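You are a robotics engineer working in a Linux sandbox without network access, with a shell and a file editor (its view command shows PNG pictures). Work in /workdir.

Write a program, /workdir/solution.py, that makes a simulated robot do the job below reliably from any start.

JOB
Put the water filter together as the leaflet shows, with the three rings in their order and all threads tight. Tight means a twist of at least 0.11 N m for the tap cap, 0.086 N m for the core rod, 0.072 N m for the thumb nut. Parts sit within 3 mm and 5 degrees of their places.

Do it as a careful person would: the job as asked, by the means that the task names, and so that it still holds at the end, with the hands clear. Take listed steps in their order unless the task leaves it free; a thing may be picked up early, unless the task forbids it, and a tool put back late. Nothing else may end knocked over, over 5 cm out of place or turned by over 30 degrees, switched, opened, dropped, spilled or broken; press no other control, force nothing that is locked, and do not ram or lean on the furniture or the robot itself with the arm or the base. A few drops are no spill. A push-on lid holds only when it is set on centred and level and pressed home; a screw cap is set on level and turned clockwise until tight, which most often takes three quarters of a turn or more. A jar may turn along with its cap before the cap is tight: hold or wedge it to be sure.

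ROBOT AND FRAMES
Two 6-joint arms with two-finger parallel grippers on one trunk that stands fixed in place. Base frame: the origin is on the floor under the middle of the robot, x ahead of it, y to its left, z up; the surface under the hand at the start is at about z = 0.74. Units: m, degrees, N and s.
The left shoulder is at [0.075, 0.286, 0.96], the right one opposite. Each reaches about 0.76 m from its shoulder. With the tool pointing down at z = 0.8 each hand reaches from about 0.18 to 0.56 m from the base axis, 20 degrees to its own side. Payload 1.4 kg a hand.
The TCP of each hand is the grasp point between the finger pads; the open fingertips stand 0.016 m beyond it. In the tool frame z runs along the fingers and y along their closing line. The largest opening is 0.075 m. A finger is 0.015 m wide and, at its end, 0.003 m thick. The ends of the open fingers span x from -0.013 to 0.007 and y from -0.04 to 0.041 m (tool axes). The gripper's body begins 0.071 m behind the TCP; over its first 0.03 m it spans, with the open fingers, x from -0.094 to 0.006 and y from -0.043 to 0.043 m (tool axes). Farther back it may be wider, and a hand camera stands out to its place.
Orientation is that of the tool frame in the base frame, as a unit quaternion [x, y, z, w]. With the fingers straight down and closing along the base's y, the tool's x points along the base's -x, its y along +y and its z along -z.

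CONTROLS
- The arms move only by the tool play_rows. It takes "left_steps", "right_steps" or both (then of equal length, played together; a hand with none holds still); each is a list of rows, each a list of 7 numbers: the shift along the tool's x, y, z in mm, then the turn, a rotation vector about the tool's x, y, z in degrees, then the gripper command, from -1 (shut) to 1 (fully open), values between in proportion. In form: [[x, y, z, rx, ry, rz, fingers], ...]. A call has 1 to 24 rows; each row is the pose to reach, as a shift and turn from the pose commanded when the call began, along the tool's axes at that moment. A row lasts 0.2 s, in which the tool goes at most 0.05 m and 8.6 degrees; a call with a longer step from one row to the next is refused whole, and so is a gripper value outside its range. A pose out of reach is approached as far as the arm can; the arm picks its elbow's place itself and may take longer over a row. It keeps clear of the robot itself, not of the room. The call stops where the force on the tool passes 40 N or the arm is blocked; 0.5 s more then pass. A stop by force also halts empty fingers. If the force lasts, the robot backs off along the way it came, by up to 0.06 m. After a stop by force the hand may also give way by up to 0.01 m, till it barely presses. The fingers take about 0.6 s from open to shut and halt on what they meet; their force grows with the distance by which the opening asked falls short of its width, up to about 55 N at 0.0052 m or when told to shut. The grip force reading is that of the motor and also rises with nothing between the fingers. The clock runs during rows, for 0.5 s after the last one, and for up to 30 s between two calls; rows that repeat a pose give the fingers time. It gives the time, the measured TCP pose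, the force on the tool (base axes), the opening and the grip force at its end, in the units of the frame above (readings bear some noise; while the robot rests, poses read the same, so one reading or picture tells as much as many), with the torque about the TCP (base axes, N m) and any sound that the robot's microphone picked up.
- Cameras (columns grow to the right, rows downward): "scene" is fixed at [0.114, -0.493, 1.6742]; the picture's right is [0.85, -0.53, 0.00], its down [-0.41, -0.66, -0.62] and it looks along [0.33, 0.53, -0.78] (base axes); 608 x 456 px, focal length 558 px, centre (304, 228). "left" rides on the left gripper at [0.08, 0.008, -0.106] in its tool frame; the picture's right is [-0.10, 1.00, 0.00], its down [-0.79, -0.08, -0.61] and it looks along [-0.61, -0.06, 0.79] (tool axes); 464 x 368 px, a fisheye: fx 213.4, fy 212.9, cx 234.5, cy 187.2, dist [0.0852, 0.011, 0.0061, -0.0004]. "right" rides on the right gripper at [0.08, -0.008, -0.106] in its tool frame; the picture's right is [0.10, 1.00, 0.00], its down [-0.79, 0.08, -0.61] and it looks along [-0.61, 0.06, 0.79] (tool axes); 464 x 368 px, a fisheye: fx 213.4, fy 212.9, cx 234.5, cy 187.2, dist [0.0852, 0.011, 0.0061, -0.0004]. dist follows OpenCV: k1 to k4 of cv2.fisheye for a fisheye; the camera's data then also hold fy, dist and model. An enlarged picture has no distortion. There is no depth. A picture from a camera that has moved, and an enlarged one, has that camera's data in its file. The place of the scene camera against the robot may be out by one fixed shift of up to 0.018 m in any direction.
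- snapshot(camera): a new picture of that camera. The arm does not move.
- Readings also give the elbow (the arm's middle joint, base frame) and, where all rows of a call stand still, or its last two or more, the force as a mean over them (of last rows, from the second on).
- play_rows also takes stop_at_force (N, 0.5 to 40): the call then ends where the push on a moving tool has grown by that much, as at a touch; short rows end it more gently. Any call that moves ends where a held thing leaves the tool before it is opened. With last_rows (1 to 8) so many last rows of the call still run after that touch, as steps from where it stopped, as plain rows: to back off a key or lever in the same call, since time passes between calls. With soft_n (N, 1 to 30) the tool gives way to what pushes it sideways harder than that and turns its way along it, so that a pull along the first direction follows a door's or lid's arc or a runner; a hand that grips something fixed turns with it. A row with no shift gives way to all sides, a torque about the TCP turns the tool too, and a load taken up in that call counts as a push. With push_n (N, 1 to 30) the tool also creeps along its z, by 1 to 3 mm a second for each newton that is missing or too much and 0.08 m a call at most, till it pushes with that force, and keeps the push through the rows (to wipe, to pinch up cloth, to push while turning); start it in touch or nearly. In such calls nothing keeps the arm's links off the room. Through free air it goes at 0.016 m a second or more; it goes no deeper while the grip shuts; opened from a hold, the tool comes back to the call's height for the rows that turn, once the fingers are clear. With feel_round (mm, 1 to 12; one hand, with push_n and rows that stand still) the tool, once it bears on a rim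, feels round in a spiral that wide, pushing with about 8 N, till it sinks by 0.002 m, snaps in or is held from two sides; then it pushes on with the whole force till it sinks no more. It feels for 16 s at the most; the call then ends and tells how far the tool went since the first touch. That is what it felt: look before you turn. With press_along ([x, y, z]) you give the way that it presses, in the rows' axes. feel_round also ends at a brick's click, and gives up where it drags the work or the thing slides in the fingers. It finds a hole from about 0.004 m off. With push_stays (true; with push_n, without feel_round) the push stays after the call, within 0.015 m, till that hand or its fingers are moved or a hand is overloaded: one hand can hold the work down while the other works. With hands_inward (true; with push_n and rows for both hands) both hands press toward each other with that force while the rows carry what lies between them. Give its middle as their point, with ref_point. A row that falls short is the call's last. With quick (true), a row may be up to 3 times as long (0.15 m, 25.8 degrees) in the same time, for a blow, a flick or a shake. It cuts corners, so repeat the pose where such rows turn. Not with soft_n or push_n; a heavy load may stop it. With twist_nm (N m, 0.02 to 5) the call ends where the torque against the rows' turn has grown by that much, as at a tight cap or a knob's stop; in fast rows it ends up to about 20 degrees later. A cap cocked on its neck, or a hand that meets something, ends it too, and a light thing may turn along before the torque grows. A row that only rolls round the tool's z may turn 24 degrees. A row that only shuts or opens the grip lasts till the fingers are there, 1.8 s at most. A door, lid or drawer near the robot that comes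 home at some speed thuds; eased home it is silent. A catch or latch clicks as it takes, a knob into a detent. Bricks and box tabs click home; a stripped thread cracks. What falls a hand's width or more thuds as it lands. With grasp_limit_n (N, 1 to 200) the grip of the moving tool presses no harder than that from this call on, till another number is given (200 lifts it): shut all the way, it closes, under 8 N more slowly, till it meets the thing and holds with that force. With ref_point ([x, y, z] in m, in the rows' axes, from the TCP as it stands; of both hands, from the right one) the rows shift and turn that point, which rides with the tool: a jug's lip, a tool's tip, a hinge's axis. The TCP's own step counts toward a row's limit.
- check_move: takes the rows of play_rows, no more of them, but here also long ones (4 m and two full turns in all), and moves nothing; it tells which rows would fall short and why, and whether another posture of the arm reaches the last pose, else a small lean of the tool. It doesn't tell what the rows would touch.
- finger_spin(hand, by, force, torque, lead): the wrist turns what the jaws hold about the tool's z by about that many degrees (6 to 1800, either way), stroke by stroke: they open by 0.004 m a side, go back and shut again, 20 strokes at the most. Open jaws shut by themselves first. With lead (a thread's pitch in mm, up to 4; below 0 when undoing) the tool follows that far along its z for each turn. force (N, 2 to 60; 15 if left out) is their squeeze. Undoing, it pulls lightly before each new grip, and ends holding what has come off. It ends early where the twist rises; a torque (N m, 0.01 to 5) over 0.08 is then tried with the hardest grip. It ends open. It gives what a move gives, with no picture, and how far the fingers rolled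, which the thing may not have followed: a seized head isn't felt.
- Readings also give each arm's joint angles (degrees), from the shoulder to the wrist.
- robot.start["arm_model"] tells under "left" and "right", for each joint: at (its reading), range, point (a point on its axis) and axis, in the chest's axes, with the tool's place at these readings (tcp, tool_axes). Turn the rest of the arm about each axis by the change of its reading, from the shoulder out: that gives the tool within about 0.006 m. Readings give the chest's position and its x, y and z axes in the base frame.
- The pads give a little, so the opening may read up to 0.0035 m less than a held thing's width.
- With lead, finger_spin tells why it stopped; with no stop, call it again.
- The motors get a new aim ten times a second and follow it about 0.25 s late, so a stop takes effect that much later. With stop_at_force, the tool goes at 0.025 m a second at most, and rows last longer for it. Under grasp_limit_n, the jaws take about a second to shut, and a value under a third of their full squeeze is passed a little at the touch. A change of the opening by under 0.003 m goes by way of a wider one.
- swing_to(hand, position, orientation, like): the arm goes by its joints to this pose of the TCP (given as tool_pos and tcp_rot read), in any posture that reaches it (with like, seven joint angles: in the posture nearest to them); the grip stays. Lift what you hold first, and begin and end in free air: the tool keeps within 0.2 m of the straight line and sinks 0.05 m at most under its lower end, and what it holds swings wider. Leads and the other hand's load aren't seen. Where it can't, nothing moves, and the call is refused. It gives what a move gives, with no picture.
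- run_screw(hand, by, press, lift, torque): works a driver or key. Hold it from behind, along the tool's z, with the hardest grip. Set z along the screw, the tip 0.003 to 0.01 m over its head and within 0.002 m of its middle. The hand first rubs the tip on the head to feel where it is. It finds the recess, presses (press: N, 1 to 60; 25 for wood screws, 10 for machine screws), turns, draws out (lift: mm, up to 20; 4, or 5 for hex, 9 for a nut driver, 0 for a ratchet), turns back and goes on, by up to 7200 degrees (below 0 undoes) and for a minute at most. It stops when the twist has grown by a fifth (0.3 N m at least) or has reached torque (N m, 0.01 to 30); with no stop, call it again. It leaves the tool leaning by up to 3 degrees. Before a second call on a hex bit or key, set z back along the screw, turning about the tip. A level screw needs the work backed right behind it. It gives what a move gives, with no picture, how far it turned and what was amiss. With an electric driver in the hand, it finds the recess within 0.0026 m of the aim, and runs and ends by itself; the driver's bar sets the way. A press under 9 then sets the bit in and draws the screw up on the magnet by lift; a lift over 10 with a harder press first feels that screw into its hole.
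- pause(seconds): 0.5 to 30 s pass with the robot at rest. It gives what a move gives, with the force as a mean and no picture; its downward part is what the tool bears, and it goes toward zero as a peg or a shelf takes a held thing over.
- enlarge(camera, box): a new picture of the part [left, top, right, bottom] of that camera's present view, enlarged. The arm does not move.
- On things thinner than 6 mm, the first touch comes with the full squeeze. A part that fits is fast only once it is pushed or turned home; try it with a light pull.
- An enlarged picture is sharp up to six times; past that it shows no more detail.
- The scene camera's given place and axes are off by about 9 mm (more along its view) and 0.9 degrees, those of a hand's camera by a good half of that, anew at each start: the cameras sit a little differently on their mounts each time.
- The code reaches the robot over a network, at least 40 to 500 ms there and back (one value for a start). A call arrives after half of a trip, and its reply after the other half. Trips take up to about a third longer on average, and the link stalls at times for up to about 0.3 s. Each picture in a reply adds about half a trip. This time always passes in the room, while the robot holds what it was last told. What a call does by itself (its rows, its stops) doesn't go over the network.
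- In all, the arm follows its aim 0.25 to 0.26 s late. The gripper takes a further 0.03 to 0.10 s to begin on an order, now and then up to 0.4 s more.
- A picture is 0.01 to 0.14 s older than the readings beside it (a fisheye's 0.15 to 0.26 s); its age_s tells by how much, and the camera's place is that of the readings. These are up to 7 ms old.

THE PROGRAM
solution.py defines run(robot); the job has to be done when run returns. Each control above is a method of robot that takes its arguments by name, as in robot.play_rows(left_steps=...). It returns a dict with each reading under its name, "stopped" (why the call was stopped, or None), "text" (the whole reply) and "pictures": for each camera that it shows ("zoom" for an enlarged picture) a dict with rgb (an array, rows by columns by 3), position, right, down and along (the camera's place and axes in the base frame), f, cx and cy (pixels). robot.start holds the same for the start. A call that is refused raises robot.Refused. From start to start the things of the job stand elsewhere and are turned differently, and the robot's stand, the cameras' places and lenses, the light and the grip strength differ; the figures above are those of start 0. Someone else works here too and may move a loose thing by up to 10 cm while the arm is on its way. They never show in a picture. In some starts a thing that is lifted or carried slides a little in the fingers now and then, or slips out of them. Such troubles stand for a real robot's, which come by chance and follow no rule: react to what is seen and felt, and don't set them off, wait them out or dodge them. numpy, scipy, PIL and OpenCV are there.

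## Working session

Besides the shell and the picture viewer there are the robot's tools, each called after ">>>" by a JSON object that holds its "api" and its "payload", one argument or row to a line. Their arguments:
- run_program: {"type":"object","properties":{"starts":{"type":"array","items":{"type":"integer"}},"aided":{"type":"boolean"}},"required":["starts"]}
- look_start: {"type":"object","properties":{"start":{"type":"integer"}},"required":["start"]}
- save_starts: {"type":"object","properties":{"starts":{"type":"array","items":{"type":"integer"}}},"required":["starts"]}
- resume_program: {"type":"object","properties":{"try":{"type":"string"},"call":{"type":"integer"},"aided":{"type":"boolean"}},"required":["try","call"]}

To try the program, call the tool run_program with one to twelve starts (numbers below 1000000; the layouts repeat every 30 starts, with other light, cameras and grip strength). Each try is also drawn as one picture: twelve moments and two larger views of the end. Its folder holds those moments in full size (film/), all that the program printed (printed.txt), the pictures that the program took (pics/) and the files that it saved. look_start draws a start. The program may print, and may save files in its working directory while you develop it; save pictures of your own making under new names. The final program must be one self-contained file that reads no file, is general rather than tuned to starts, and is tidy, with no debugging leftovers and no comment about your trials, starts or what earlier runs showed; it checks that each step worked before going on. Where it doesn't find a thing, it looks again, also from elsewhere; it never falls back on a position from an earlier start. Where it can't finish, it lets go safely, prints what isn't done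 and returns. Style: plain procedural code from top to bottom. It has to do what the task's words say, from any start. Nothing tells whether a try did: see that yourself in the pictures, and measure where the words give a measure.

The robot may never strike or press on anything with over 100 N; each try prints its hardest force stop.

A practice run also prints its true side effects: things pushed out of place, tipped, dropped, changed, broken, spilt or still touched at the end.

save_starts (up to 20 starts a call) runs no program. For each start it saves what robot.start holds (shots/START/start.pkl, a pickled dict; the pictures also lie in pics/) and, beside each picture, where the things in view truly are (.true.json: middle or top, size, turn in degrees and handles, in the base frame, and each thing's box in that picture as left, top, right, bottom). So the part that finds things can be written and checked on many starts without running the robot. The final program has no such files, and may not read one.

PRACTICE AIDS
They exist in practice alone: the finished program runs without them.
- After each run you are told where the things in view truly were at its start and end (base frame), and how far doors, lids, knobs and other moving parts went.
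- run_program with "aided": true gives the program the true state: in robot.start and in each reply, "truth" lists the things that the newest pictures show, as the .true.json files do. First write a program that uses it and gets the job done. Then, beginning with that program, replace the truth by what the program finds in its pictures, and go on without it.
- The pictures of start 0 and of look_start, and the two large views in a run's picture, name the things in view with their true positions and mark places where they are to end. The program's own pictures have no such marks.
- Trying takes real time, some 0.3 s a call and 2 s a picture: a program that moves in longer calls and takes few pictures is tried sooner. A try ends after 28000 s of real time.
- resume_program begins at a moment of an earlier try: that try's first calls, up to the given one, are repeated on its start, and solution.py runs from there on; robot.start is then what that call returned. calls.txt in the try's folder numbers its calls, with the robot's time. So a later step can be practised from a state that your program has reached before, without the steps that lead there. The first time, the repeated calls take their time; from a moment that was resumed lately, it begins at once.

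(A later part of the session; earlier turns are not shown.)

```bash
cd /workdir && cat prog/70_handle.py
```

```text
# ---------------------------------------------------------------- choosing grips

def grip(name, pitch, side=1):
    """The tool's pose on a part, in the part's frame. A wall may be taken on either side."""
    at = side * PART[name].get("wall", 0) * Y + PART[name]["tips"] * Z
    return shift(at) @ about(Y, 180 - pitch) @ shift(-TIP)


def height(name):
    return corners(model_of(name))[:, 2].max()


def hover(name):
    """How far the hand rises from a part to be clear above it."""
    return max(35, height(name) - PART[name]["tips"] + 15)


def merit(hand, poses, rise, gap, obstacles, margin=1):
    """How good each tool pose is, from there up by rise: 2 at best, below 0 where it is out of reach or collides."""
    q = joints_for(hand, np.array([shift(z * Z) @ poses for z in (0, rise / 2, rise)]))
    room = joint_room(q).min(0)
    clear = np.full(room.shape, -10.0)
    if (room > 2).any():
        clear[room > 2] = clearance(hand, q[:, room > 2], gap, obstacles, home(other_hand(hand))).min(0)
    wrist = (q[0, ..., 4] / 90) ** 2 + (q[0, ..., 5] / 120) ** 2
    value = np.minimum(room / 15, 1) * 0.6 + np.minimum(clear / 8, 1) + 0.4 - 0.2 * wrist
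    return np.where((room > 2) & (clear > margin), value, -10)


def blind(hand, poses, target, obstacles):
    """For each tool pose, whether something stands between its camera and the target."""
    line = np.linspace(place(poses @ arms[hand]["mount"]), target, 12)
    gaps = [gap_to_body(hand, line - place(arms[hand]["base"]))] + [gap_to(*thing, line, 0) for thing in obstacles]
    return np.min(gaps, (0, 1)) < 8


def shunned(poses, step):
    """For each tool pose, how much it is like those with which this step has failed."""
    return sum(0.6 * (poses[..., :3, 1] @ across) ** 4 for failed, across in job["misses"] if failed == step)


def from_rim(T, poses, gap):
    """For each tool pose, how far the fingertips keep from the trays' rims, on the side where the part stands."""
    tips = np.array([place(poses @ shift(TIP + [x, y, 0])) for x in (-8, 8) for y in (-gap / 2 - 2, gap / 2 + 2)])
    return ((ground(tips) + 2) * np.sign(ground(place(T)[None]))).min(0)


def tops_rim(name, T):
    """Whether the part stands on a tray and is tall enough to be taken above the rim."""
    return ground(place(T)[None])[0] < 0 and height(name) > RIM + 6


def pick_merit(hand, name, T, grips, gap):
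    """The merit of each grip, from each side, on a part that stands there.

    The camera should see the part, and the fingers should keep off the trays' rims."""
    poses = T @ about(Z, YAWS) @ grips[:, None]
    value = merit(hand, poses, hover(name), gap, others(name) + [(model_of(name), T)] * (name == "tank"))
    if PART[name]["tips"] < RIM and T[2, 3] < TABLE + 15:
        value -= np.clip(12 - from_rim(T, poses, gap), 0, 6 if tops_rim(name, T) else 20) / 8
    value -= 0.8 * blind(hand, shift(hover(name) * Z) @ poses, apply(T, height(name) / 2 * Z), others(name))
    reach = np.linalg.norm((place(T) - place(arms[hand]["base"]))[:2])
    return value - shunned(poses, "take " + name) - max(reach - 450, 0) / 1000


def swing_room(hand, name, grips):
    """For each grip and side, how far the hand can turn round the part on its thread: clockwise and back."""
    poses = shift(apply(things["tank"]["pose"], seat_of(name) + 3 * Z)) @ about(Z, YAWS) @ grips[:, None]
    free = merit(hand, poses, 4, PART[name]["width"] + 12, others(name), margin=6.5) > 0
    return np.array([np.cumprod([np.roll(free, way * k, 1) for k in range(1, 19)], 0).sum(0) for way in (1, -1)]) * 10


def fit_merit(hand, name, grips):
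    """The merit of each grip, from each side, for putting the part in its place on the tank.

    A thread needs room to turn, and the camera must not look at the tap through the tank."""
    part, tank = PART[name], things["tank"]["pose"]
    poses = shift(apply(tank, seat_of(name))) @ about(Z, YAWS) @ grips[:, None]
    rise = max(part["meets"][0] + 14 - part["seat"], hover(name))
    value = merit(hand, shift(6 * Z) @ poses, rise - 6, part["width"] + 12, others(name))
    if name in ON_TAP:
        value -= 2 * blind(hand, poses, apply(tank, seat_of(name)), [(PIECES["tank"][:1], tank)])
    if name in THREAD:
        value -= np.interp(swing_room(hand, name, grips).min(0), [0, 50, 90], [2.2, 0.5, 0])
    return value


def choose_grip(name, goal_merit):
    """The merit, hand, opening and grip that are best both for taking the part and for where it is to go."""
    best = (-np.inf,)
    for hand in HANDS:
        for side in (-1, 1) if "wall" in PART[name] else (1,):
            grips = grip(name, PITCHES, side)
            ahead = goal_merit(hand, name, grips).max(1) - ((PITCHES - 21) / 35) ** 2
            for spare in (11, 19):
                gap = PART[name]["width"] + spare
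                T = shift(place(things[name]["pose"]))
                value = pick_merit(hand, name, T, grips, gap) + ahead[:, None] + spare / 50
                i, k = np.unravel_index(value.argmax(), value.shape)
                if value[i, k] > best[0]:
                    best = value[i, k], hand, gap, about(Z, YAWS[k]) @ grips[i]
                    note = (PITCHES[i], YAWS[k], side, ahead[i])  #DEV
    log("  grip", name, *best[:3], "pitch, yaw, side, ahead", *note)  #DEV
    return best


# ---------------------------------------------------------------- taking and setting down

def sight(hand, name):
    """Look closely at a loose part; its pose, or None if it is not where it was."""
    thing, model, covers = things[name], model_of(name), others(name)
    view = look(hand, around(name, thing["pose"], 16))
    T = search(view, model, thing["pose"], 12, (-6, 0, 6), covers)
    T, score, cov = fit([view], model, T, (4, 1, 3), covers=covers)
    share = 1 if name == "tank" else colour_share(view, name, T, covers)[0]
    log("  sight", name, place(T) - place(thing["pose"]), turn_to_upright(T), score, share)  #DEV
    keep("sight " + name, [view], T=T)  #DEV
    if score < 0.35 or score * share ** 0.5 < 0.25 or np.linalg.norm(place(T) - place(thing["pose"])) > 18:
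        thing.update(state="lost", mark=None)
        assign([look(hand)], [name], 0.4)
        return None
    if np.linalg.norm(place(T) - place(thing["pose"])) > 8:
        thing["mark"] = None
    thing.update(state="loose", pose=shift(place(T)) @ about(Z, heading(T[:3, 0])))
    if T[2, 3] < TABLE + 15:
        note_sighting(view, name, T, cov)
        calibrate()
    return camera_at(hand, view["q"]) @ inverse(view["pose"]) @ T


def shut(hand, name, T, held):
    """Close the fingers, with this grip, on the part that stands at T."""
    play(hand, [arms[hand]["aim"]], 0, grasp_limit_n=PART[name].get("force", 24))
    log("  shut", name, arms[hand]["gap"], job["reply"][hand + "_gripper_force"], truly(name))  #DEV
    load = inverse(tool_at(hand)) @ shift(place(T)) @ about(Z, heading(T[:3, 0]))
    load[1, 3] = inverse(held)[1, 3]
    arms[hand]["load"] = (name, load)
    things[name].update(state="held", mark=None)
    if not holds(hand, name):
        raise RuntimeError("the fingers missed the " + name)


def rise(hand, mm):
    T = tool_at(hand)
    slide(hand, between(T, shift(mm * Z) @ T, 14))


def take(name, hand, gap, held):
    """Take hold of a part with this grip."""
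    rest(other_hand(hand))
    job["misses"].append(("take " + name, held[:3, 1]))
    travel(hand, shift(place(things[name]["pose"]) + hover(name) * Z) @ held, gap)
    T = sight(hand, name)
    if T is None:
        raise RuntimeError("the " + name + " is not where it was")
    goal = shift(place(T)) @ held
    creep(hand, shift((height(name) - PART[name]["tips"] + 6) * Z) @ goal, 3.0, 3)
    if T[2, 3] < TABLE + 15 and tops_rim(name, T) and from_rim(T, goal, gap) < 8:
        goal = shift(max(RIM - PART[name]["tips"], 0) * Z) @ goal
    creep(hand, goal, 1.5, 3)
    if tool_at(hand)[2, 3] > goal[2, 3] + 3.5:
        rise(hand, hover(name))
        raise RuntimeError("the fingers do not get down beside the " + name)
    shut(hand, name, T, held)
    job["misses"].pop()


def unload(hand):
    """Note the held part as standing where it is; the opening that frees it."""
    name, T = arms[hand]["load"][0], held_pose(hand)
    things[name].update(pose=shift(place(T)) @ about(Z, heading(T[:3, 0])), state="loose")
    arms[hand].update(load=None, droop=0)
    return PART[name]["width"] + 12


def let_go(hand):
    """Ease the arm, open the fingers and lift them clear."""
    name = arms[hand]["load"][0]
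    play(hand, [arms[hand]["q"]] * 3, [0, 0, unload(hand)], quick=True)
    rise(hand, hover(name))


def lift_clear(hand):
    """Lift the held part straight up off the table, or off the tank."""
    name, at = arms[hand]["load"][0], place(held_pose(hand))
    on_tank = np.linalg.norm((at - apply(things["tank"]["pose"], seat_of(name)))[:2]) < 20
    short = TABLE + (PART[name]["meets"][0] + 14 if on_tank else 28) - at[2]
    if short > 2:
        rise(hand, short)


def held_pose(hand):
    return tool_at(hand) @ arms[hand]["load"][1]


def carry_tank(site):
    """Lift the tank a little by its column and set it down at the site."""
    T, best = things["tank"]["pose"], (0,)
    spin = heading(site[:3, 0]) - heading(T[:3, 0])
    for hand in HANDS:
        grips = grip("tank", PITCHES)
        here = pick_merit(hand, "tank", shift(place(T)), grips, 34)
        there = pick_merit(hand, "tank", shift(place(site)) @ about(Z, spin), grips, 34)
        i, k = np.unravel_index((here + there).argmax(), here.shape)
        if here[i, k] + there[i, k] > best[0]:
            best = here[i, k] + there[i, k], hand, 34, about(Z, YAWS[k]) @ grips[i]
            log("  tank grip", *best[:3], PITCHES[i], YAWS[k])  #DEV
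    if best[0] <= 0:
        raise RuntimeError("the tank is out of reach")
    hand = best[1]
    take("tank", *best[1:])
    start, end, up = tool_at(hand), site @ inverse(arms[hand]["load"][1]), shift(12 * Z)
    slide(hand, between(start, up @ start, 3.1), press=-TANK_WEIGHT * np.linspace(0.25, 1, 4))
    log("  lifted", place(tool_at(hand)) - place(start), truly("tank"))  #DEV
    slide(hand, between(up @ start, up @ end, 14, 6), press=-TANK_WEIGHT)
    log("  over", place(tool_at(hand)) - place(end), truly("tank"))  #DEV
    slide(hand, between(up @ end, end, 1.6), press=TANK_WEIGHT * np.linspace(-1, 0.2, 8))
    log("  down", place(tool_at(hand)) - place(end), truly("tank"))  #DEV
    let_go(hand)
    things["tank"]["pose"] = on_table(things["tank"]["pose"])
    stand_back(hand)
    see_tank([look(hand)])


def free_spot(name, hand, keep_out):
    """The handiest place on bare table for this hand to set a part down."""
    grid = table_grid(10)
    room = ground(grid) + 15
    for model, T in others(name) + keep_out:
        for piece, at in model:
            tall = max(z for _, z in SECTION[piece])
            room = np.minimum(room, np.linalg.norm((grid - apply(T, at))[..., :2], axis=2) - radius(piece) - tall / 3)
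    reach = np.linalg.norm((grid - place(arms[hand]["base"]))[..., :2], axis=2)
    cost = (np.linalg.norm(grid - place(things[name]["pose"]), axis=2) / 4 + np.maximum(np.abs(reach - 370) - 70, 0)
            + 3 * np.maximum(280 - grid[..., 0], 0) + np.interp(room - radius(name), [-100, 35, 90], [3000, 50, 0]))
    return shift([*grid.reshape(-1, 3)[cost.argmin(), :2], TABLE])


def set_down(hand, name, spot):
    """Stand the held part on the table."""
    held, gap = upright_hold(hand, spot), PART[name]["width"] + 14
    lift_clear(hand)
    goal = spot @ about(Z, YAWS[pick_merit(hand, name, spot, held[None], gap)[0].argmax()]) @ held
    travel(hand, shift(22 * Z) @ goal)
    creep(hand, shift(10 * Z) @ goal, 3, 1)
    slide(hand, between(shift(10 * Z) @ goal, shift(-3 * Z) @ goal, 4))
    let_go(hand)
    if sight(hand, name) is None:
        raise RuntimeError("the " + name + " does not stand where it was set down")


def empty(hand):
    """Stand what the hand holds on the table, or leave it on its thread."""
    if arms[hand]["load"]:
        name = arms[hand]["load"][0]
        if name == "tank":
            rise(hand, TABLE - held_pose(hand)[2, 3])
        if name == "tank" or job["turned"] or not holds(hand, name):
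            let_go(hand)
        else:
            set_down(hand, name, free_spot(name, hand, []))


def park(name, keep_out):
    """Move a part to a free place that is easy to reach."""
    places = {hand: free_spot(name, hand, keep_out) for hand in HANDS}
    gap = PART[name]["width"] + 14
    favour = {"left": 0, "right": 1.5 if name in ON_TAP else 0.3}
    value, hand, *how = choose_grip(name, lambda h, _, grips: pick_merit(h, name, places[h], grips, gap) + favour[h])
    if value < 0:
        raise RuntimeError("the " + name + " is out of reach")
    log("  park", name, hand, place(places[hand]))  #DEV
    take(name, hand, *how)
    set_down(hand, name, places[hand])


def tank_way(site):
    """The room that the tank needs on its way to the site."""
    return [(model_of("tank"), T) for T in between(things["tank"]["pose"], site, 15, 8)]


def in_the_way(site):
    """The loose parts that have to make room before the tank can go to the site."""
    found = []
    for name, thing in things.items():
        spare = [np.linalg.norm((place(thing["pose"]) - apply(T, at))[:2]) - radius(piece) - radius(name)
                 for model, T in tank_way(site) for piece, at in model]
        if name != "tank" and (min(spare) < 18 or spare[-1] < 35):
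            found.append(name)
    return found


def choose_site():
    """Where the tank is best worked on: on bare table near both arms, with its tap to the right."""
    grid = table_grid(10)
    left, right = (np.linalg.norm((grid - place(arms[hand]["base"]))[..., :2], axis=2) for hand in HANDS)
    cost = (np.interp(np.maximum(left, right), [420, 540, 1000], [0, 120, 3000]) + 2 * np.maximum(385 - grid[..., 0], 0)
            + 5 * np.maximum(370 - right, 0) + 3 * np.maximum(100 - ground(grid), 0)
            + 20 * np.maximum(85 - ground(grid), 0)).ravel()
    sites = []
    for k in np.argsort(cost)[:30]:
        at = np.r_[grid.reshape(-1, 3)[k, :2], TABLE]
        site = shift(at) @ about(Z, -100)
        sites.append((cost[k] + 25 * len(in_the_way(site)), site))
    return min(sites, key=lambda pair: pair[0])[1]


def hemmed_in(site):
    """The loose parts that would be hard to take and fit with the tank at the site."""
    start, things["tank"]["pose"] = things["tank"]["pose"], site
    found = []
    for name in list(PART)[1:]:
        near = np.linalg.norm(place(things[name]["pose"]) - place(site)) < 200
        if (near or name in ON_TAP) and choose_grip(name, fit_merit)[0] < 3:
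            found.append(name)
        job["fitted"].append(name)
    things["tank"]["pose"], job["fitted"] = start, []
    return found


def place_tank():
    """Bring the tank to where both hands can reach its top."""
    for hand in HANDS:
        empty(hand)
    site = choose_site()
    log("site", place(site), in_the_way(site))  #DEV
    for name in dict.fromkeys(in_the_way(site) + hemmed_in(site)):
        park(name, tank_way(site))
    if len(between(things["tank"]["pose"], site, 20, 8)) > 1:
        carry_tank(site)
```

```bash
cd /workdir && cat prog/80_fit.py prog/85_run.py
```

```text
# ---------------------------------------------------------------- fitting

def tank_in(views, covers=()):
    """The tank's pose as these pictures of one hand show it, or None; the first of them is a whole one."""
    model, covers, best = model_of("tank"), [*covers, *others("tank")], (0.28, None)
    for reach, spins in ((16, [0]), (25, [0, -4, 4, -8, 8, -13, 13]), (110, [0])):
        T = search_table(views[0], model, things["tank"]["pose"], reach, [0] if "cap" in job["fitted"] else spins, covers)
        T = fit(views[:1], model, T, (8, 0.05, 5), (3, 2), covers)[0]
        T, score, _ = fit(views, model, T, (5, 0.5, 3), (3, 2, 1.2, 0.8), covers)
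        if not job["fitted"]:
            score = min(score, tap_score(views, T, covers))
        log("  see tank", place(T) - place(things["tank"]["pose"]), turn_to_upright(T), heading(T[:3, 0]), score)  #DEV
        if score > best[0] + 0.02 and lean(T) < 4 and abs(T[2, 3] - TABLE) < 12:
            best = score, T
        if best[0] > 0.52:
            break
    if best[1] is not None:
        things["tank"].update(pose=on_table(best[1]), state="loose", mark=None)
    return best[1]


def see_tank(views, covers=()):
    T = tank_in(views, covers)
    if T is None:
        keep("lost tank", views)  #DEV
        things["tank"]["state"] = "lost"
        raise RuntimeError("the tank is not where it was")
    return T


def off_centre(hand, name, T):
    """How far a part at this pose lies from midway between the fingers, along their closing line."""
    y = apply(inverse(tool_at(hand)) @ T, PART[name]["tips"] * Z)[1]
    return (y - np.sign(y) * PART[name].get("wall", 0)) * tool_at(hand)[:3, 1]


def see_in_hand(view, hand, name):
    """The held part's pose as the picture shows it, and how well; it may have slid or swung in the fingers."""
    model, known, tips = model_of(name), held_pose(hand), tool_at(hand) @ shift(TIP)
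    swings = tips @ about(Y, np.array([0, -6, 6, -13, 13, -22, 22])) @ inverse(tips)
    found = [fit([view], model, known, (2, 2, 0.01), (3, 2, 1.2, 0.8))]
    for slid in (0, -12, 12, -24):
        for T in swings @ shift(-off_centre(hand, name, known)) @ known @ shift(slid * Z):
            T = search(view, model, T, 10, (-6, 0, 6), sideways=10 if "wall" in PART[name] else 2)
            found.append(fit([view], model, T, (3, 3, 0.01)))
        if max(score for _, score, _ in found) > 0.5:
            break
    odd = [lean(inverse(known) @ T) + np.linalg.norm(place(T) - place(known))
           + 5 * np.linalg.norm(off_centre(hand, name, T)) for T, _, _ in found]
    return found[np.argmax([score for _, score, _ in found] - np.array(odd) / 200)][:2]


def line_up(hand, name):
    """Look at the held part and at its place together; the tank's pose as this hand sees it."""
    close = around(name, held_pose(hand), 8)
    views = [look(hand), look(hand, np.vstack([close, close - 25 * Z]))]
    T, score = see_in_hand(views[1], hand, name)
    log("  line up", name, "in hand", place(T) - place(held_pose(hand)), turn_to_upright(T), score)  #DEV
    if score < 0.3:
        keep("unseen " + name, views)  #DEV
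        raise RuntimeError("the " + name + " is not seen in the fingers")
    arms[hand]["load"] = (name, inverse(tool_at(hand)) @ T)
    tank = see_tank(views, [(model_of(name), T)])
    log("  seen", off_seat(hand, name, tank), truly(name))  #DEV
    keep("line " + name, views, T=T, tank=tank)  #DEV
    return tank


def upright_hold(hand, tank):
    """The tool's pose, turned no more than it takes, that stands the held part at the origin parallel to the tank."""
    T = held_pose(hand)
    return turn(np.degrees(np.cross(T[:3, 2], tank[:3, 2]))) @ shift(-place(T)) @ tool_at(hand)


def off_seat(hand, name, tank):
    """The held part's offset from the axis of its place, and its height on the tank."""
    return place(inverse(tank) @ held_pose(hand)) - seat_of(name) * [1, 1, 0]


def over_seat(hand, name, tank, level):
    """The tool pose that holds the part on the axis of its place, at this height on the tank."""
    return shift(apply(tank, seat_of(name) * [1, 1, 0] + level * Z)) @ upright_hold(hand, tank)


def lower(hand, name, tank, level, mm):
    """Lower the held part along that axis; whether it got down to this height."""
    start, end = (over_seat(hand, name, tank, z) for z in (off_seat(hand, name, tank)[2], level))
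    slide(hand, between(start, end, mm))
    log("  lower", level, off_seat(hand, name, tank), truly(name))  #DEV
    return off_seat(hand, name, tank)[2] < level + 3.5


def skid(hand):
    """How far the soft arm lets the held part skid sideways for each mm by which something holds it up."""
    arm = arms[hand]
    at = place(tool_at(hand, arm["links"] + np.eye(7, 6)) @ arm["load"][1])
    per_degree = at[:6] - at[6]
    give = per_degree[:, 2] / STIFFNESS @ per_degree
    return give / give[2] - Z


def enter(hand, name, mouth, bottom):
    """Line the held part up with the narrow place at this height and lead it in.

    Where it catches, try anew, each time a little farther aside."""
    for _ in range(8):
        tank = line_up(hand, name)
        tries = things[name]["tries"] = things[name].get("tries", -1) + 1
        aside = about(Z, yaw_of(hand) + 137.5 * tries)[:3, 0] * 0.9 * max(tries % 12 - 1, 0) ** 0.5
        aim = shift(aside - skid(hand)) @ tank
        creep(hand, over_seat(hand, name, aim, mouth + 3), 1.0, 4)
        log("  above", "(0, 0)" * (tries < 2) or tries, off_seat(hand, name, tank), truly(name), "skid", *skid(hand)[:2])  #DEV
        if lower(hand, name, aim, max(mouth - 7, bottom - 0.5), 2.5):
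            return tank
        keep("stuck " + name, [look(hand, around(name, held_pose(hand), 15))])  #DEV
        slide(hand, between(tool_at(hand), over_seat(hand, name, tank, mouth + 5), 3))
    raise RuntimeError("the " + name + " does not go into its place")


def circling(T, width):
    """Poses that circle out from this one by so many mm, and back."""
    return shift(about(Z, np.arange(16) * 60)[:, :3, 0] * width * np.sin(np.linspace(0.3, np.pi, 16))[:, None]) @ T


def bring(hand, name):
    """Carry the held part to above its place; the tank's pose as the hand sees it there."""
    tank = things["tank"]["pose"]
    held = upright_hold(hand, tank)
    lift_clear(hand)
    value = fit_merit(hand, name, held[None])[0]
    if value.max() < -2:
        set_down(hand, name, free_spot(name, hand, []))
        raise RuntimeError("the " + name + " has slid in the fingers")
    above = shift(apply(tank, seat_of(name) * [1, 1, 0] + (PART[name]["meets"][0] + 16) * Z)) @ about(Z, YAWS) @ held
    goal = above[np.argmax(value - shunned(above, "bring " + name))]
    job["misses"].append(("bring " + name, goal[:3, 1]))
    travel(hand, goal)
    tank = line_up(hand, name)
    job["misses"].pop()
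    return tank


def insert(hand, name):
    """Carry the held part to the tank and lower it into its place, or onto its thread."""
    meets, bottom, tank = PART[name]["meets"], PART[name]["seat"] + thread_left(name), bring(hand, name)
    creep(hand, over_seat(hand, name, tank, meets[0] + 5), 2, 2)
    if len(meets) > 1 and not lower(hand, name, tank, meets[1] + 7, 6):
        raise RuntimeError("the " + name + " catches on the way to its place")
    tank = enter(hand, name, meets[-1], bottom)
    for shake in (0, 2, 4):
        if shake:
            slide(hand, circling(over_seat(hand, name, tank, off_seat(hand, name, tank)[2] + 1), shake))
        if off_seat(hand, name, tank)[2] < bottom + 2 or lower(hand, name, tank, bottom, 6):
            slide(hand, [over_seat(hand, name, tank, bottom - 0.5)] * 2, press=2.5)
            log("  pressed", off_seat(hand, name, tank), truly(name))  #DEV
            return
    keep("stuck " + name, [look(hand), look(hand, around(name, held_pose(hand), 20))])  #DEV
    if name in THREAD or off_seat(hand, name, tank)[2] > min(bottom + 6, meets[-1] - 3):
        raise RuntimeError("the " + name + " does not go all the way down")


def thread_left(name):
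    """How far the part still has to sink on its thread."""
    _, pitch, length = THREAD.get(name, (0, 0, 0))
    return np.clip(length - job["turned"], 0, length) * pitch / 360


def on_thread(name, tank):
    return shift(apply(tank, seat_of(name) + thread_left(name) * Z))


def see_on_tank(hand, name):
    """Pictures of the part in its place, and the tank's pose as they show it."""
    T = on_thread(name, things["tank"]["pose"])
    views = [look(hand), look(hand, around(name, T, 20))]
    return views, see_tank(views, [(model_of(name), T)])


def yaw_of(hand):
    return heading(tool_at(hand)[:3, 1]) - 90


def room_to_turn(hand, name, way, given=0):
    """For each pitch, how far the hand can go on round the part, clockwise (1) or back (-1), the first degrees given."""
    side = round((yaw_of(hand) - way * given - YAWS[0]) / 10)
    room = swing_room(hand, name, grip(name, PITCHES))[int(way < 0), :, side % len(YAWS)]
    return np.minimum(room + way * (yaw_of(hand) - YAWS[0] - 10 * side), 180)


def room_ahead(hand, name, way, given=0):
    return room_to_turn(hand, name, way, given)[np.abs(PITCHES - pitch_of(tool_at(hand))).argmin()]


def regrip(hand, name, way):
    """Open the fingers, swing back round the part as far as there is room, and take hold of it anew."""
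    arm, change = arms[hand], np.abs(PITCHES - pitch_of(tool_at(hand)))
    rooms = room_to_turn(hand, name, -way, 20)
    best = np.where(change < 12, rooms + room_to_turn(hand, name, way) - 2 * change, -np.inf).argmax()
    back = yaw_of(hand) + way * np.linspace(0, rooms[best], int(rooms[best] / 18) + 2)
    held = about(Z, back) @ grip(name, PITCHES[best])
    aims = [arm["q"]] * 3 + list(aims_for(hand, shift(place(held_pose(hand))) @ held))
    follow(hand, aims, [0] + [unload(hand)] * (len(aims) - 1))
    renew_aim(hand)
    T = on_thread(name, see_on_tank(hand, name)[1])
    if np.linalg.norm(place(T) - place(things[name]["pose"])) > 18:
        rise(hand, hover(name))
        raise RuntimeError("the " + name + " is no longer between the fingers")
    creep(hand, T @ held[-1], 1.5, 2)
    shut(hand, name, T, held[-1])


def stroke(hand, name, angle, press, **options):
    """Turn the held part clockwise, pressing down, and lead it back to where it first stood; False at a stop."""
    steps = np.linspace(0, angle, int(abs(angle) / 13) + 3)[1:]
    centre, end = place(held_pose(hand)), yaw_of(hand) - angle
    back = np.clip(job["axis"] - centre[:2], -7, 7) * max(abs(angle), 60) / 140
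    path = centre + np.outer(steps / angle, [*back, -angle * THREAD[name][1] / 360])
    aims = aims_for(hand, shift(path) @ about(Z, -steps) @ shift(-centre) @ tool_at(hand), press)
    ran = play(hand, aims, quick=True, **options)
    job["turned"] += angle - (yaw_of(hand) - end + 180) % 360 + 180
    log("  stroke", job["turned"], ran, job["reply"][hand + "_ft_torque"][2], job["axis"] - centre[:2], place(held_pose(hand)) - path[-1], round(pitch_of(tool_at(hand))), "ax", np.cross(place(tool_at(hand)) - place(held_pose(hand)), job["reply"][hand + "_wrist_force"])[2] / 1000, truly(name))  #DEV
    if not holds(hand, name):
        raise RuntimeError("the fingers have lost the " + name)
    return ran


def wind(hand, name, angle, press, **options):
    """Turn the held part by so many degrees clockwise, stroke by stroke; a stop ends it early."""
    way, goal = np.sign(angle), job["turned"] + angle
    for _ in range(int(abs(angle) / 20) + 1):
        size = way * (goal - job["turned"])
        if size < 5:
            return
        room = room_ahead(hand, name, way)
        if room < min(size, 15):
            regrip(hand, name, way)
            room = room_ahead(hand, name, way, 20)
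        if not stroke(hand, name, way * min(size, room), press, **options):
            return


def stays_on(hand, name):
    """Whether the thread holds the held part against a light pull."""
    start = tool_at(hand)
    slide(hand, between(start, shift(8 * Z) @ start, 3))
    lifted = off_seat(hand, name, line_up(hand, name))[2] - PART[name]["seat"] - thread_left(name)
    log("  pull", lifted, place(tool_at(hand)) - place(start), truly(name))  #DEV
    if lifted > 3.5:
        job["turned"] = 0
        return False
    slide(hand, between(tool_at(hand), start, 2))
    return True


def start_thread(hand, name):
    """Settle the held part level on its thread, give it its first turn, and see that the thread has caught it."""
    down = over_seat(hand, name, line_up(hand, name), PART[name]["seat"] + thread_left(name) - 0.5)
    slide(hand, [*between(tool_at(hand), down, 2, 2), *circling(down, 3)], press=2.5)
    log("  settled", off_seat(hand, name, things["tank"]["pose"]), truly(name))  #DEV
    job["axis"] = place(held_pose(hand))[:2]
    stroke(hand, name, max(room_ahead(hand, name, 1), 10), 2.5)
    if not stays_on(hand, name):
        raise RuntimeError("the thread has not caught the " + name)


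def bite(hand, name):
    """Turn the held part a little; the twist that this met, as a multiple of a tight one.

    Pressing down keeps the tank from turning, but pressing on the tap would tip it. A twist that drags the tank
    along counts as twice a tight one."""
    before = things["tank"]["pose"]
    wind(hand, name, 8, 2 if name == "cap" else 8)
    twist = job["reply"][hand + "_ft_torque"][2] - IDLE_TWIST
    dragged = turn_of(before @ inverse(see_on_tank(hand, name)[1]))[2]
    return 2 if dragged > 4 else twist / THREAD[name][0]


def screw(hand, name):
    """Turn the held part clockwise, at last in short bites, until two or three of them in a row find it tight."""
    length, firm = THREAD[name][2], []
    log("  wind", name)  #DEV
    if job["turned"] == 0:
        start_thread(hand, name)
    while len(firm) < 2 or len(firm) == 2 and firm[-1] < 1.7:
        if job["turned"] > length + 450:
            raise RuntimeError("the " + name + " does not get tight")
        if job["turned"] < length - 40 and not firm:
            wind(hand, name, length - 30 - job["turned"], 2, twist_nm=0.15)
        tightness = bite(hand, name)
        firm = firm + [tightness] if tightness > 1 else []
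    if job["turned"] < length - 90:
        unscrew(hand, name)
        raise RuntimeError("the " + name + " was cocked on its thread")


def unscrew(hand, name):
    """Turn the held part back until a light pull lifts it off its thread."""
    for beyond in (30, 120, 240):
        wind(hand, name, -beyond - job["turned"], -1, twist_nm=0.4)
        if not stays_on(hand, name):
            return
    raise RuntimeError("the " + name + " does not come off its thread")


def sits(hand, name):
    """Whether the hand's pictures show the part in its place; if it has hung up above that, note where."""
    views, tank = see_on_tank(hand, name)
    covers, seat, best = [(model_of("tank"), tank)], tank @ shift(seat_of(name)), (0, None)
    for up in range(0, PART[name]["meets"][0] - PART[name]["seat"] + 6, 5):
        T, score, _ = fit(views, model_of(name), seat @ shift(up * Z), (2, 3, 0.01), covers=covers)
        share = colour_share(views[0], name, T, covers)[0]
        if score > best[0] and score * share ** 0.5 > 0.25:
            best = score, T
        log("  sits", name, place(inverse(seat) @ T), turn_to_upright(T), score, share, truly(name)) if up == 0 or best[0] == score else 0  #DEV
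        if best[0] > 0.45:
            break
    keep("done " + name, views, tank=tank, T=T)  #DEV
    score, T = best
    if score < 0.3:
        things[name]["state"] = "lost"
        return False
    things[name].update(pose=shift(place(T)), state="loose")
    return np.abs(place(inverse(seat) @ T)).max() < 3.5 and lean(inverse(seat) @ T) < 4


def stand_back(hand):
    """Go to where the camera sees the whole tank."""
    at = place(things["tank"]["pose"]) + max(height("tank") + 70, 280) * Z
    out = (at - place(arms[hand]["base"])) * [1, 1, 0]
    T = shift(at - 110 * unit(out)) @ about(Z, heading(out)) @ about(Y, 154)
    travel(hand, T, None if arms[hand]["load"] else WIDE_OPEN)


def pick_up(name):
    """Take a part so that it can be fitted; from an awkward place it is moved to a better one first."""
    fresh = things[name]["pose"][2, 3] < TABLE + 15
    if fresh:
        job["turned"] = 0
    elif job["turned"]:
        things[name]["pose"] = on_thread(name, things["tank"]["pose"])
    value, *how = choose_grip(name, fit_merit)
    if fresh and value < 2.5:
        park(name, [])
        value, *how = choose_grip(name, fit_merit)
    if value < 0:
        raise RuntimeError("no hand can fit the " + name)
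    take(name, *how)


def put_on(name):
    """Take a part, fit it and see that it sits."""
    if things[name]["state"] != "held":
        pick_up(name)
    hand = next(hand for hand in HANDS if arms[hand]["load"])
    if job["turned"] == 0:
        insert(hand, name)
    if name in THREAD:
        screw(hand, name)
    let_go(hand)
    if name == "lid" or name not in THREAD and not sits(hand, name):
        stand_back(hand)
        if not sits(hand, name):
            raise RuntimeError("the " + name + " does not sit in its place")
    job["fitted"].append(name)
    job["turned"] = 0
    del things[name]


# ---------------------------------------------------------------- the job

def find_again(name):
    """Look for a lost part with both hands, the nearer one first."""
    last = place(things[name]["pose"])
    for hand in sorted(HANDS, key=lambda hand: np.linalg.norm(place(arms[hand]["base"]) - last)):
        rest(other_hand(hand))
        if name == "tank" and "deck" in job["fitted"]:
            stand_back(hand)
            tank_in([look(hand)])
        else:
            assign(look_round(hand), [name], 0.25)
        if things[name]["state"] != "lost":
            return
    raise RuntimeError("the " + name + " is nowhere in sight")


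def recover():
    """After a mishap, free the hands that have lost their load and find what is lost."""
    for hand in HANDS:
        if arms[hand]["load"] and not holds(hand, arms[hand]["load"][0]):
            name = arms[hand]["load"][0]
            let_go(hand)
            things[name]["state"] = "lost"
            sight(hand, name)
        elif arms[hand]["load"] and things["tank"]["state"] == "lost":
            if job["turned"]:
                let_go(hand)
            else:
                lift_clear(hand)
    for name in list(things):
        if things[name]["state"] == "lost":
            find_again(name)


def persist(step, *what):
    """Do a step, and try it again where something goes wrong, every third time with a new grip."""
    for tries in range(1, 10):
        try:
            recover()
            for hand in HANDS if tries in (4, 7) else ():
                empty(hand)
            return step(*what)
        except (RuntimeError, job["robot"].Refused) as trouble:
            log("TROUBLE", trouble)  #DEV
            keep("trouble")  #DEV
            if tries == 9:
                raise


def withdraw(hand):
    """Leave this hand empty and clear of the work."""
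    for _ in range(3):
        try:
            empty(hand)
            return rest(hand)
        except (RuntimeError, job["robot"].Refused) as trouble:
            reason = str(trouble)
    print("The " + hand + " hand is not at rest because " + reason + ".")


def run(robot):
    set_up(robot)
    try:
        persist(survey)
        keep("mapped")  #DEV
        persist(place_tank)
        keep("carried")  #DEV
        for name in list(PART)[1:]:
            persist(put_on, name)
            log("DONE", name, truly(name))  #DEV
    except (RuntimeError, robot.Refused) as trouble:
        print("Stopped because " + str(trouble) + ". Not fitted:", ", ".join(list(PART)[1 + len(job["fitted"]):]))
    for hand in HANDS:
        withdraw(hand)
```

```bash
cd /workdir && ls runs/030_start121 | grep -E "k0(096|15|16|17)"; cat tools/show.py | head -40
```

```text
k0096_lost_tank.pkl
k0096_trouble.pkl
k0150_line_cap.pkl
k0158_line_cap.pkl
k0164_line_cap.pkl
k0170_trouble.pkl
k0173_sight_cap.pkl
k0174_trouble.pkl
# show.py COLS SIZE pkl[:view] ... : montage of kept views with fitted overlays
from dev import *
ims=[]
for a in sys.argv[3:]:
    g,_,k=a.partition(':')
    for f in sorted(glob.glob('runs/'+g+'*.pkl'))[:1 if k.endswith('f') else 99]:
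        d=restore(f);n=os.path.basename(f)[6:-4].split('_',1)[-1].replace('_',' ');v=d['views'][int(k.rstrip('fn') or -1)]
        it=[(model_of(n),d['T'])] if 'T' in d and 'n' not in k else []
        if 'tank' in d and 'n' not in k:it.append((model_of('tank'),d['tank']))
        im=overlay(v,it);s=int(sys.argv[2])/im.shape[1];im=cv2.resize(im,None,fx=s,fy=s,interpolation=cv2.INTER_AREA)
        cv2.putText(im,f[14:-4],(3,12),0,.4,(255,0,255),1);ims.append(im)
mont(ims,int(sys.argv[1]))
```

```bash
cd /workdir && python tools/show.py 3 464 '030_start121/k0096_lost_tank:0n' '030_start121/k0096_lost_tank:1n' '030_start121/k0158_line_cap:0' '030_start121/k0164_line_cap:0n' '030_start121/k0164_line_cap:0' '030_start121/k0164_line_cap:1' && cat prog/40_find.py
```

```text
# ---------------------------------------------------------------- finding things

def likeness(rgb, colour):
    """How well each pixel fits one of the colour's ranges."""
    hsv = cv2.cvtColor(rgb.astype(np.float32) / 255, cv2.COLOR_RGB2HSV)
    best = 0
    for ranges in COLOUR[colour]:
        like = 1
        for k, ((low, high), soft) in enumerate(zip(ranges, (5, 0.1, 0.12))):
            off = np.abs((hsv[..., k] - (low + high) / 2 + 180) % 360 - 180) - (high - low) / 2
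            like = like * np.clip(1 - off / soft, 0, 1)
        best = np.maximum(best, like)
    return best


def colour_share(view, name, T, covers=()):
    """How much of the part's visible surface has its colour, and how many square pixels of it are in view."""
    s, around = np.array(SECTION[name], float), about(Z, np.arange(0, 360, 15))[:, :3, 0]
    points, areas = [], []
    for (r0, z0), (r1, z1) in zip(s, s[1:]):
        for r, z in np.linspace((r0, z0), (r1, z1), 7)[1::2]:
            points.append(r * around + z * Z)
            areas.append(((z1 - z0) * around - (r1 - r0) * Z) * r * np.radians(15) / 3)
    points, eye = np.vstack(points), apply(inverse(T), place(view["pose"]))
    size = (np.vstack(areas) * unit(eye - points)).sum(1) * view["f"][0] ** 2 / ((eye - points) ** 2).sum(1)
    uv = project(view, apply(T, points))
    size = np.maximum(size, 0) * shown(view, uv) * ~covered(view, apply(T, points), [(model_of(name), T), *covers])
    like = likeness(sample(view["rgb"], uv[None]), PART[name]["colour"])[0]
    return like @ size / (size.sum() + 1e-9), size.sum()


def table_grid(cell):
    x, y = np.meshgrid(*(np.arange(low, high, cell, np.float32) for low, high in FIELD.T))
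    return np.dstack([x, y, 0 * x + TABLE + 2])


def rim_match(view, grid, name, r, z):
    """For each cell of the grid, how well the picture shows this rim of the part standing there, and how much."""
    cell, uv = grid[0, 1, 0] - grid[0, 0, 0], project(view, grid + z * Z)
    rgb, valid = sample(view["rgb"], uv), shown(view, uv)
    field = edge_field(rgb, valid)
    if name in SLIM:
        n = unit(np.cross(grid - place(view["pose"]), Z))[..., :2]
        upright = np.maximum(field[0] * (n[..., 0] ** 2 - n[..., 1] ** 2) + 2 * field[1] * n[..., 0] * n[..., 1], 0)
        cells, blue = (grid - grid[0, 0])[..., :2] / cell, cv2.blur(rgb[..., 2] * np.float32(SLIM[name]), (3, 3))
        beside = np.maximum(*(sample(blue, cells + side * n * (r + 5) / cell) for side in (-1, 1)))
        edges = np.sqrt(np.multiply(*(sample(upright, cells + side * n * r / cell) for side in (-1, 1))))
        edges *= np.clip((blue - beside + 5) / 25, 0, 1)
    else:
        ring = about(Z, np.arange(0, 360, 3))[:, :2, 0]
        edges = edge_match(field, ring * r / cell, ring)
    tint = likeness(rgb, PART[name]["colour"]) if z < 70 else 1
    away = np.hypot(*np.mgrid[-int(r / cell):int(r / cell) + 1, -int(r / cell):int(r / cell) + 1]) * cell
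    band = ((away < r - 1) & (away > r - 7)).astype(np.float32)
    tinted, share = (cv2.filter2D(image.astype(np.float32), -1, band / band.sum()) for image in (tint * valid, valid))
    return np.maximum(edges * tinted, 0) / np.maximum(share, 0.5) ** 2, share


def spots(views, name, count):
    """The places on the table where the part's rims and colour show best in all the pictures together."""
    rims = PART[name]["rims"]
    grid = table_grid(max(2.0, rims[0][0] ** 0.5 / 2))
    total, seen = np.zeros((2,) + grid.shape[:2])
    for view in views:
        coarse = grid[::8, ::8]
        rows, columns = np.nonzero(shown(view, project(view, coarse))
                                   & (np.linalg.norm(coarse - place(view["pose"]), axis=2) < 600))
        if len(rows) > 8:
            cut = np.s_[8 * rows.min():8 * rows.max() + 8, 8 * columns.min():8 * columns.max() + 8]
            scores, shares = zip(*(rim_match(view, grid[cut], name, r, z) for r, z in rims))
            weight = (np.min(shares, 0) * 400 / np.linalg.norm(grid[cut] - place(view["pose"]), axis=2)) ** 2
            total[cut] += weight * np.prod(np.add(scores, 0.01), 0) ** (0.5 / len(rims))
            seen[cut] += weight
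    score, found = total / (seen + 0.5), []
    for _ in range(count):
        best = grid.reshape(-1, 3)[score.argmax()]
        found.append(shift(best))
        score[np.linalg.norm(grid - best, axis=2) < rims[0][0] + 10] = 0
    return found


def tap_way(views, T):
    """The tank's pose, turned so that its tap lies where the pictures show it."""
    angles, score = np.arange(0, 360, 2), 0
    points, tangents = outline([("tap", TAP)], TAP + 1000 * Z, 0.003)
    for view in views:
        poses = shift(place(T)) @ about(Z, angles)
        uv, ahead = (project(view, np.array([apply(P, p) for P in poses])) for p in (points, points + tangents))
        t = unit(ahead - uv)
        straight, slanted = (sample(f, uv) for f in edge_field(view["rgb"], view["mask"] == 0))
        edges = straight * (t[..., 1] ** 2 - t[..., 0] ** 2) - 2 * slanted * t[..., 0] * t[..., 1]
        pipe = project(view, np.array([apply(P, np.linspace(75 * X, TAP, 8) + 55 * Z) for P in poses]))
        white = likeness(sample(view["rgb"], pipe), "white").mean(1)
        score = score + (edges * shown(view, uv)).mean(1) * white
    return shift(place(T)) @ about(Z, angles[np.argmax(score)])


def tap_score(views, T, covers=()):
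    """How well the pictures show the tap where this pose of the tank has it."""
    base, _, tap, *fitted = model_of("tank")
    return fit(views, [tap], T, (1.5, 0.01, 0.01), (1.5, 1), [*covers, ([base, *fitted], T)])[1]


def pale_top(view, name, T):
    """1 where the part's top is as light as what lies round it, 0 where it is clearly darker, like print on paper."""
    ring = about(Z, np.arange(0, 360, 20))[:, :3, 0] * radius(name)
    top, beside = sample(view["rgb"], project(view, apply(T, [0.6 * ring, 1.8 * ring] + height(name) * Z))).min(2)
    return np.interp(np.median(top) / (np.percentile(beside, 75) + 1), [0.75, 0.97], [0, 1])


def candidates(views, name, loose, count):
    """Poses at which the part may stand, the likeliest first, each with how well it fits."""
    found = []
    for T in spots(views, name, count):
        T, score, _ = fit(views, model_of(name), tap_way(views, T) if name == "tank" else T, loose, (2, 1.4, 1, 0.7))
        if name == "tank" and tap_score(views, T) < 0.33:
            score /= 2
        share, size = np.array([colour_share(view, name, T) for view in views]).T
        if name == "nut":
            share *= [pale_top(view, name, T) for view in views]
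        found.append((score * (share @ size ** 0.5) / (np.sum(size ** 0.5) + 1), T))
    return sorted(found, key=lambda c: -c[0])


def note_sighting(view, name, T, cov):
    """Keep a sighting of a part that stands on the table, for the calibration."""
    thing = things.setdefault(name, {"pose": T, "state": "loose"})
    if thing.get("mark") is None:
        thing["mark"] = len(job["marks"])
        job["marks"].append(np.r_[place(T)[:2], TABLE if name == "tank" else TABLE + 2])
        job["levels"].append((job["marks"][-1][2], 0.3 if name == "tank" else 2.0))
    sight = place(T) - place(view["pose"])
    cov = cov[:5, :5] + np.diag([2e-6 * sight @ sight] * 3 + [0.2] * 2)
    cov[:3, :3] += 5e-5 * np.outer(sight, sight)
    job["sightings"].append({"hand": view["hand"], "q": view["q"], "mark": thing["mark"],
                             "seen": inverse(view["pose"]) @ T, "weight": inverse(np.linalg.cholesky(cov))})


def calibrate(scales=(4, 3)):
    """Find the arms' errors and the parts' places that agree best with all sightings; stray ones count little."""
    usual = np.r_[0, 0, 0, 0, -1, np.zeros(10)]
    spread = np.r_[12, 6, 5, 0.4, 0.6, 0.2, 0.5, 0.8, 0.8, 2, 2, 3, 0.4, 0.4, 0.3]
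    levels = np.array(job["levels"])
    x = np.r_[arms["left"]["error"], arms["right"]["error"], np.ravel(job["marks"])]
    known = np.r_[spread, spread, np.c_[np.full((len(levels), 2), 300), levels[:, 1]].ravel()] ** -2.0
    prior = np.r_[usual, usual, np.c_[np.array(job["marks"])[:, :2], levels[:, 0]].ravel()]
    for scale in scales:
        H, b = np.diag(known), known * (prior - x)
        for first, hand in zip((0, 15), HANDS):
            own = [s for s in job["sightings"] if s["hand"] == hand]
            if not own:
                continue
            q, mark, seen, weight = (np.array([s[key] for s in own]) for key in ("q", "mark", "seen", "weight"))
            T = camera_at(hand, q, (x[first:first + 15] + 1e-3 * np.eye(16, 15))[:, None]) @ seen
            columns = 30 + 3 * mark[:, None] + np.arange(3)
            miss = np.einsum("nij,knj->nik", weight, np.dstack([place(T) - x[columns], turn_to_upright(T)]))
            J = np.zeros((len(own), 5, len(x)))
            J[..., first:first + 15] = 1e3 * (miss[..., :15] - miss[..., 15:])
            np.put_along_axis(J, columns[:, None].repeat(5, 1), -weight[..., :3], 2)
            trust = (1 + (miss[..., 15] ** 2).sum(1) / scale ** 2)[:, None] ** -0.5
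            J = (J * trust[..., None]).reshape(-1, len(x))
            H, b = H + J.T @ J, b - J.T @ (miss[..., 15] * trust).ravel()
        x = x + np.linalg.solve(H, b)
    arms["left"]["error"], arms["right"]["error"], job["marks"] = x[:15], x[15:30], list(x[30:].reshape(-1, 3))
    for thing in things.values():
        if thing.get("mark") is not None:
            thing["pose"] = shift(job["marks"][thing["mark"]]) @ about(Z, heading(thing["pose"][:3, 0]))


def turn_to_upright(T):
    """How far the pose leans, as turns about x and y."""
    return np.degrees(np.cross(Z, T[..., :3, 2])[..., :2])


def forget_sightings():
    job.update(sightings=[], marks=[], levels=[])
    things.clear()


def others(*names):
    """Models and poses of all things but these and those in a hand."""
    return [(model_of(name), thing["pose"]) for name, thing in things.items()
            if name not in names and (thing["state"] == "loose" or thing["state"] == "lost" and name == "tank")]


def note_all(views):
    """Sight every loose part in each picture, and calibrate the arms by that."""
    for view in views:
        for name, thing in things.items():
            if thing["state"] == "loose" and lean(thing["pose"]) < 10:
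                T, score, cov = fit([view], model_of(name), thing["pose"], (15, 5, 3), (2, 1.2, 0.7), others(name))
                share, size = colour_share(view, name, T, others(name))
                if score * share > 0.25 and size > 25:
                    note_sighting(view, name, T, cov)
    calibrate((10, 5, 3))
    for view in views:
        view["pose"] = camera_at(view["hand"], view["q"])


def assign(views, names, least=0.3):
    """Give each of these parts its best place in the pictures, and no place to two parts."""
    found = [(score, name, T) for name in names
             for score, T in candidates(views, name, (2, 0.3, 3), 50 if name in SLIM else 5)]
    for score, name, T in sorted(found, key=lambda c: -c[0]):
        taken = any(np.linalg.norm((place(T) - place(thing["pose"]))[:2]) < radius(name) + radius(other) - 5
                    for other, thing in things.items() if thing["state"] == "loose")
        log("   candidate", name, round(score, 2), place(T), "taken" * taken, "had" * (name in things)) if score > (0.35 if taken else 0.2) else 0  #DEV
        if things.get(name, {}).get("state", "lost") == "lost" and score > least and not taken:
            things[name] = {"pose": shift(place(T)) @ about(Z, heading(T[:3, 0])), "state": "loose"}


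def radius(name):
    return max(r for r, _ in SECTION[name])


def map_table(views):
    """Calibrate the arms roughly by the most striking parts, then find all parts and calibrate by them."""
    forget_sightings()
    for name in ("deck", "gasket", "red ring", "yellow ring", "black ring", "plate", "cap", "sleeve", "lid", "tank"):
        found = [(view, *candidates([view], name, (15, 3, 3), 3)[0]) for view in views]
        found = [(view, T) for view, score, T in found if score > 0.3]
        for view, T in found:
            if sum(np.linalg.norm(place(T) - place(other)) < 70 for _, other in found) > len(found) / 2:
                note_sighting(view, name, *fit([view], model_of(name), T, (15, 5, 3), (0.7,))[::2])
    if len(things) < 4:
        raise RuntimeError("the parts are not in sight")
    calibrate((100, 50, 25, 12, 6, 4, 3))
    for view in views:
        view["pose"] = camera_at(view["hand"], view["q"])
    forget_sightings()
    assign(views, PART)
    note_all(views)


def map_ground(views):
    """For each cell of the table, how far it is from where bare table ends; below zero on a tray or the like."""
    grid, votes, seen = table_grid(4), 0, 0
    for view in views:
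        uv = project(view, grid)
        blocked = np.zeros_like(view["mask"])
        for model, T in others():
            fill_hull(blocked, project(view, apply(T, corners(model, 16))))
        weight = shown(view, uv) & (sample(cv2.dilate(blocked, np.ones((5, 5))), uv) == 0)
        weight = weight * (400 / np.linalg.norm(grid - place(view["pose"]), axis=2)) ** 2
        votes, seen = votes + weight * likeness(sample(view["rgb"], uv), "wood"), seen + weight
    wood = cv2.medianBlur((votes > 0.5 * seen).astype(np.uint8), 3)
    known = cv2.erode((seen > 0).astype(np.uint8), np.ones((3, 3)))
    ends = [np.rot90(carried_on(np.rot90(wood, k), np.rot90(known, k)), -k) for k in range(4)]
    bare = cv2.medianBlur(ends[0] & ends[2] | ends[1] & ends[3], 5)
    job["ground"] = 4 * (cv2.distanceTransform(bare, cv2.DIST_L2, 5) - cv2.distanceTransform(1 - bare, cv2.DIST_L2, 5))


def carried_on(image, known):
    """The image with each unknown cell filled from the nearest known one above it."""
    return np.take_along_axis(image, np.maximum.accumulate(np.arange(len(known))[:, None] * known), 0)


def ground(points):
    return sample(job["ground"], (points[..., :2] - FIELD[0]) / 4)


def fill_hull(image, uv):
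    cv2.fillConvexPoly(image, cv2.convexHull(np.clip(uv, -3000, 3000).astype(np.int32)), 1)


def hand_mask(view, gap):
    """The pixels that the hand's own fingers and body cover, and the fisheye's black corners."""
    mask, own = np.zeros_like(view["mask"]), dict(view, pose=arms[view["hand"]]["mount"])
    if view["dist"] is not None:
        mask[np.linalg.norm((np.indices(mask.shape[::-1]).T - view["c"]) / view["f"], axis=2) > 1.26] = 1
    root, knee, end, front, back, far = FINGER
    pads = [[knee, knee * [1, 0, 1], end, front, back, far], [root, root * [1, 0, 1], knee, knee * [1, 0, 1], far, [-94, 0, -62]]]
    solids = [(np.array(pad) + gap / 2 * Y) * [1, side, 1] for pad in pads for side in (-1, 1)]
    solids.append(np.array([[x, y, z] for x in (-94, 8) for y in (-48, 48) for z in (-70, -170)]))
    for solid in solids:
        fill_hull(mask, project(own, (solid[:, None] + solid).reshape(-1, 3) / 2))
    return cv2.dilate(mask, np.ones((3, 3)), iterations=int(view["f"][0] / 130) + 1)
```

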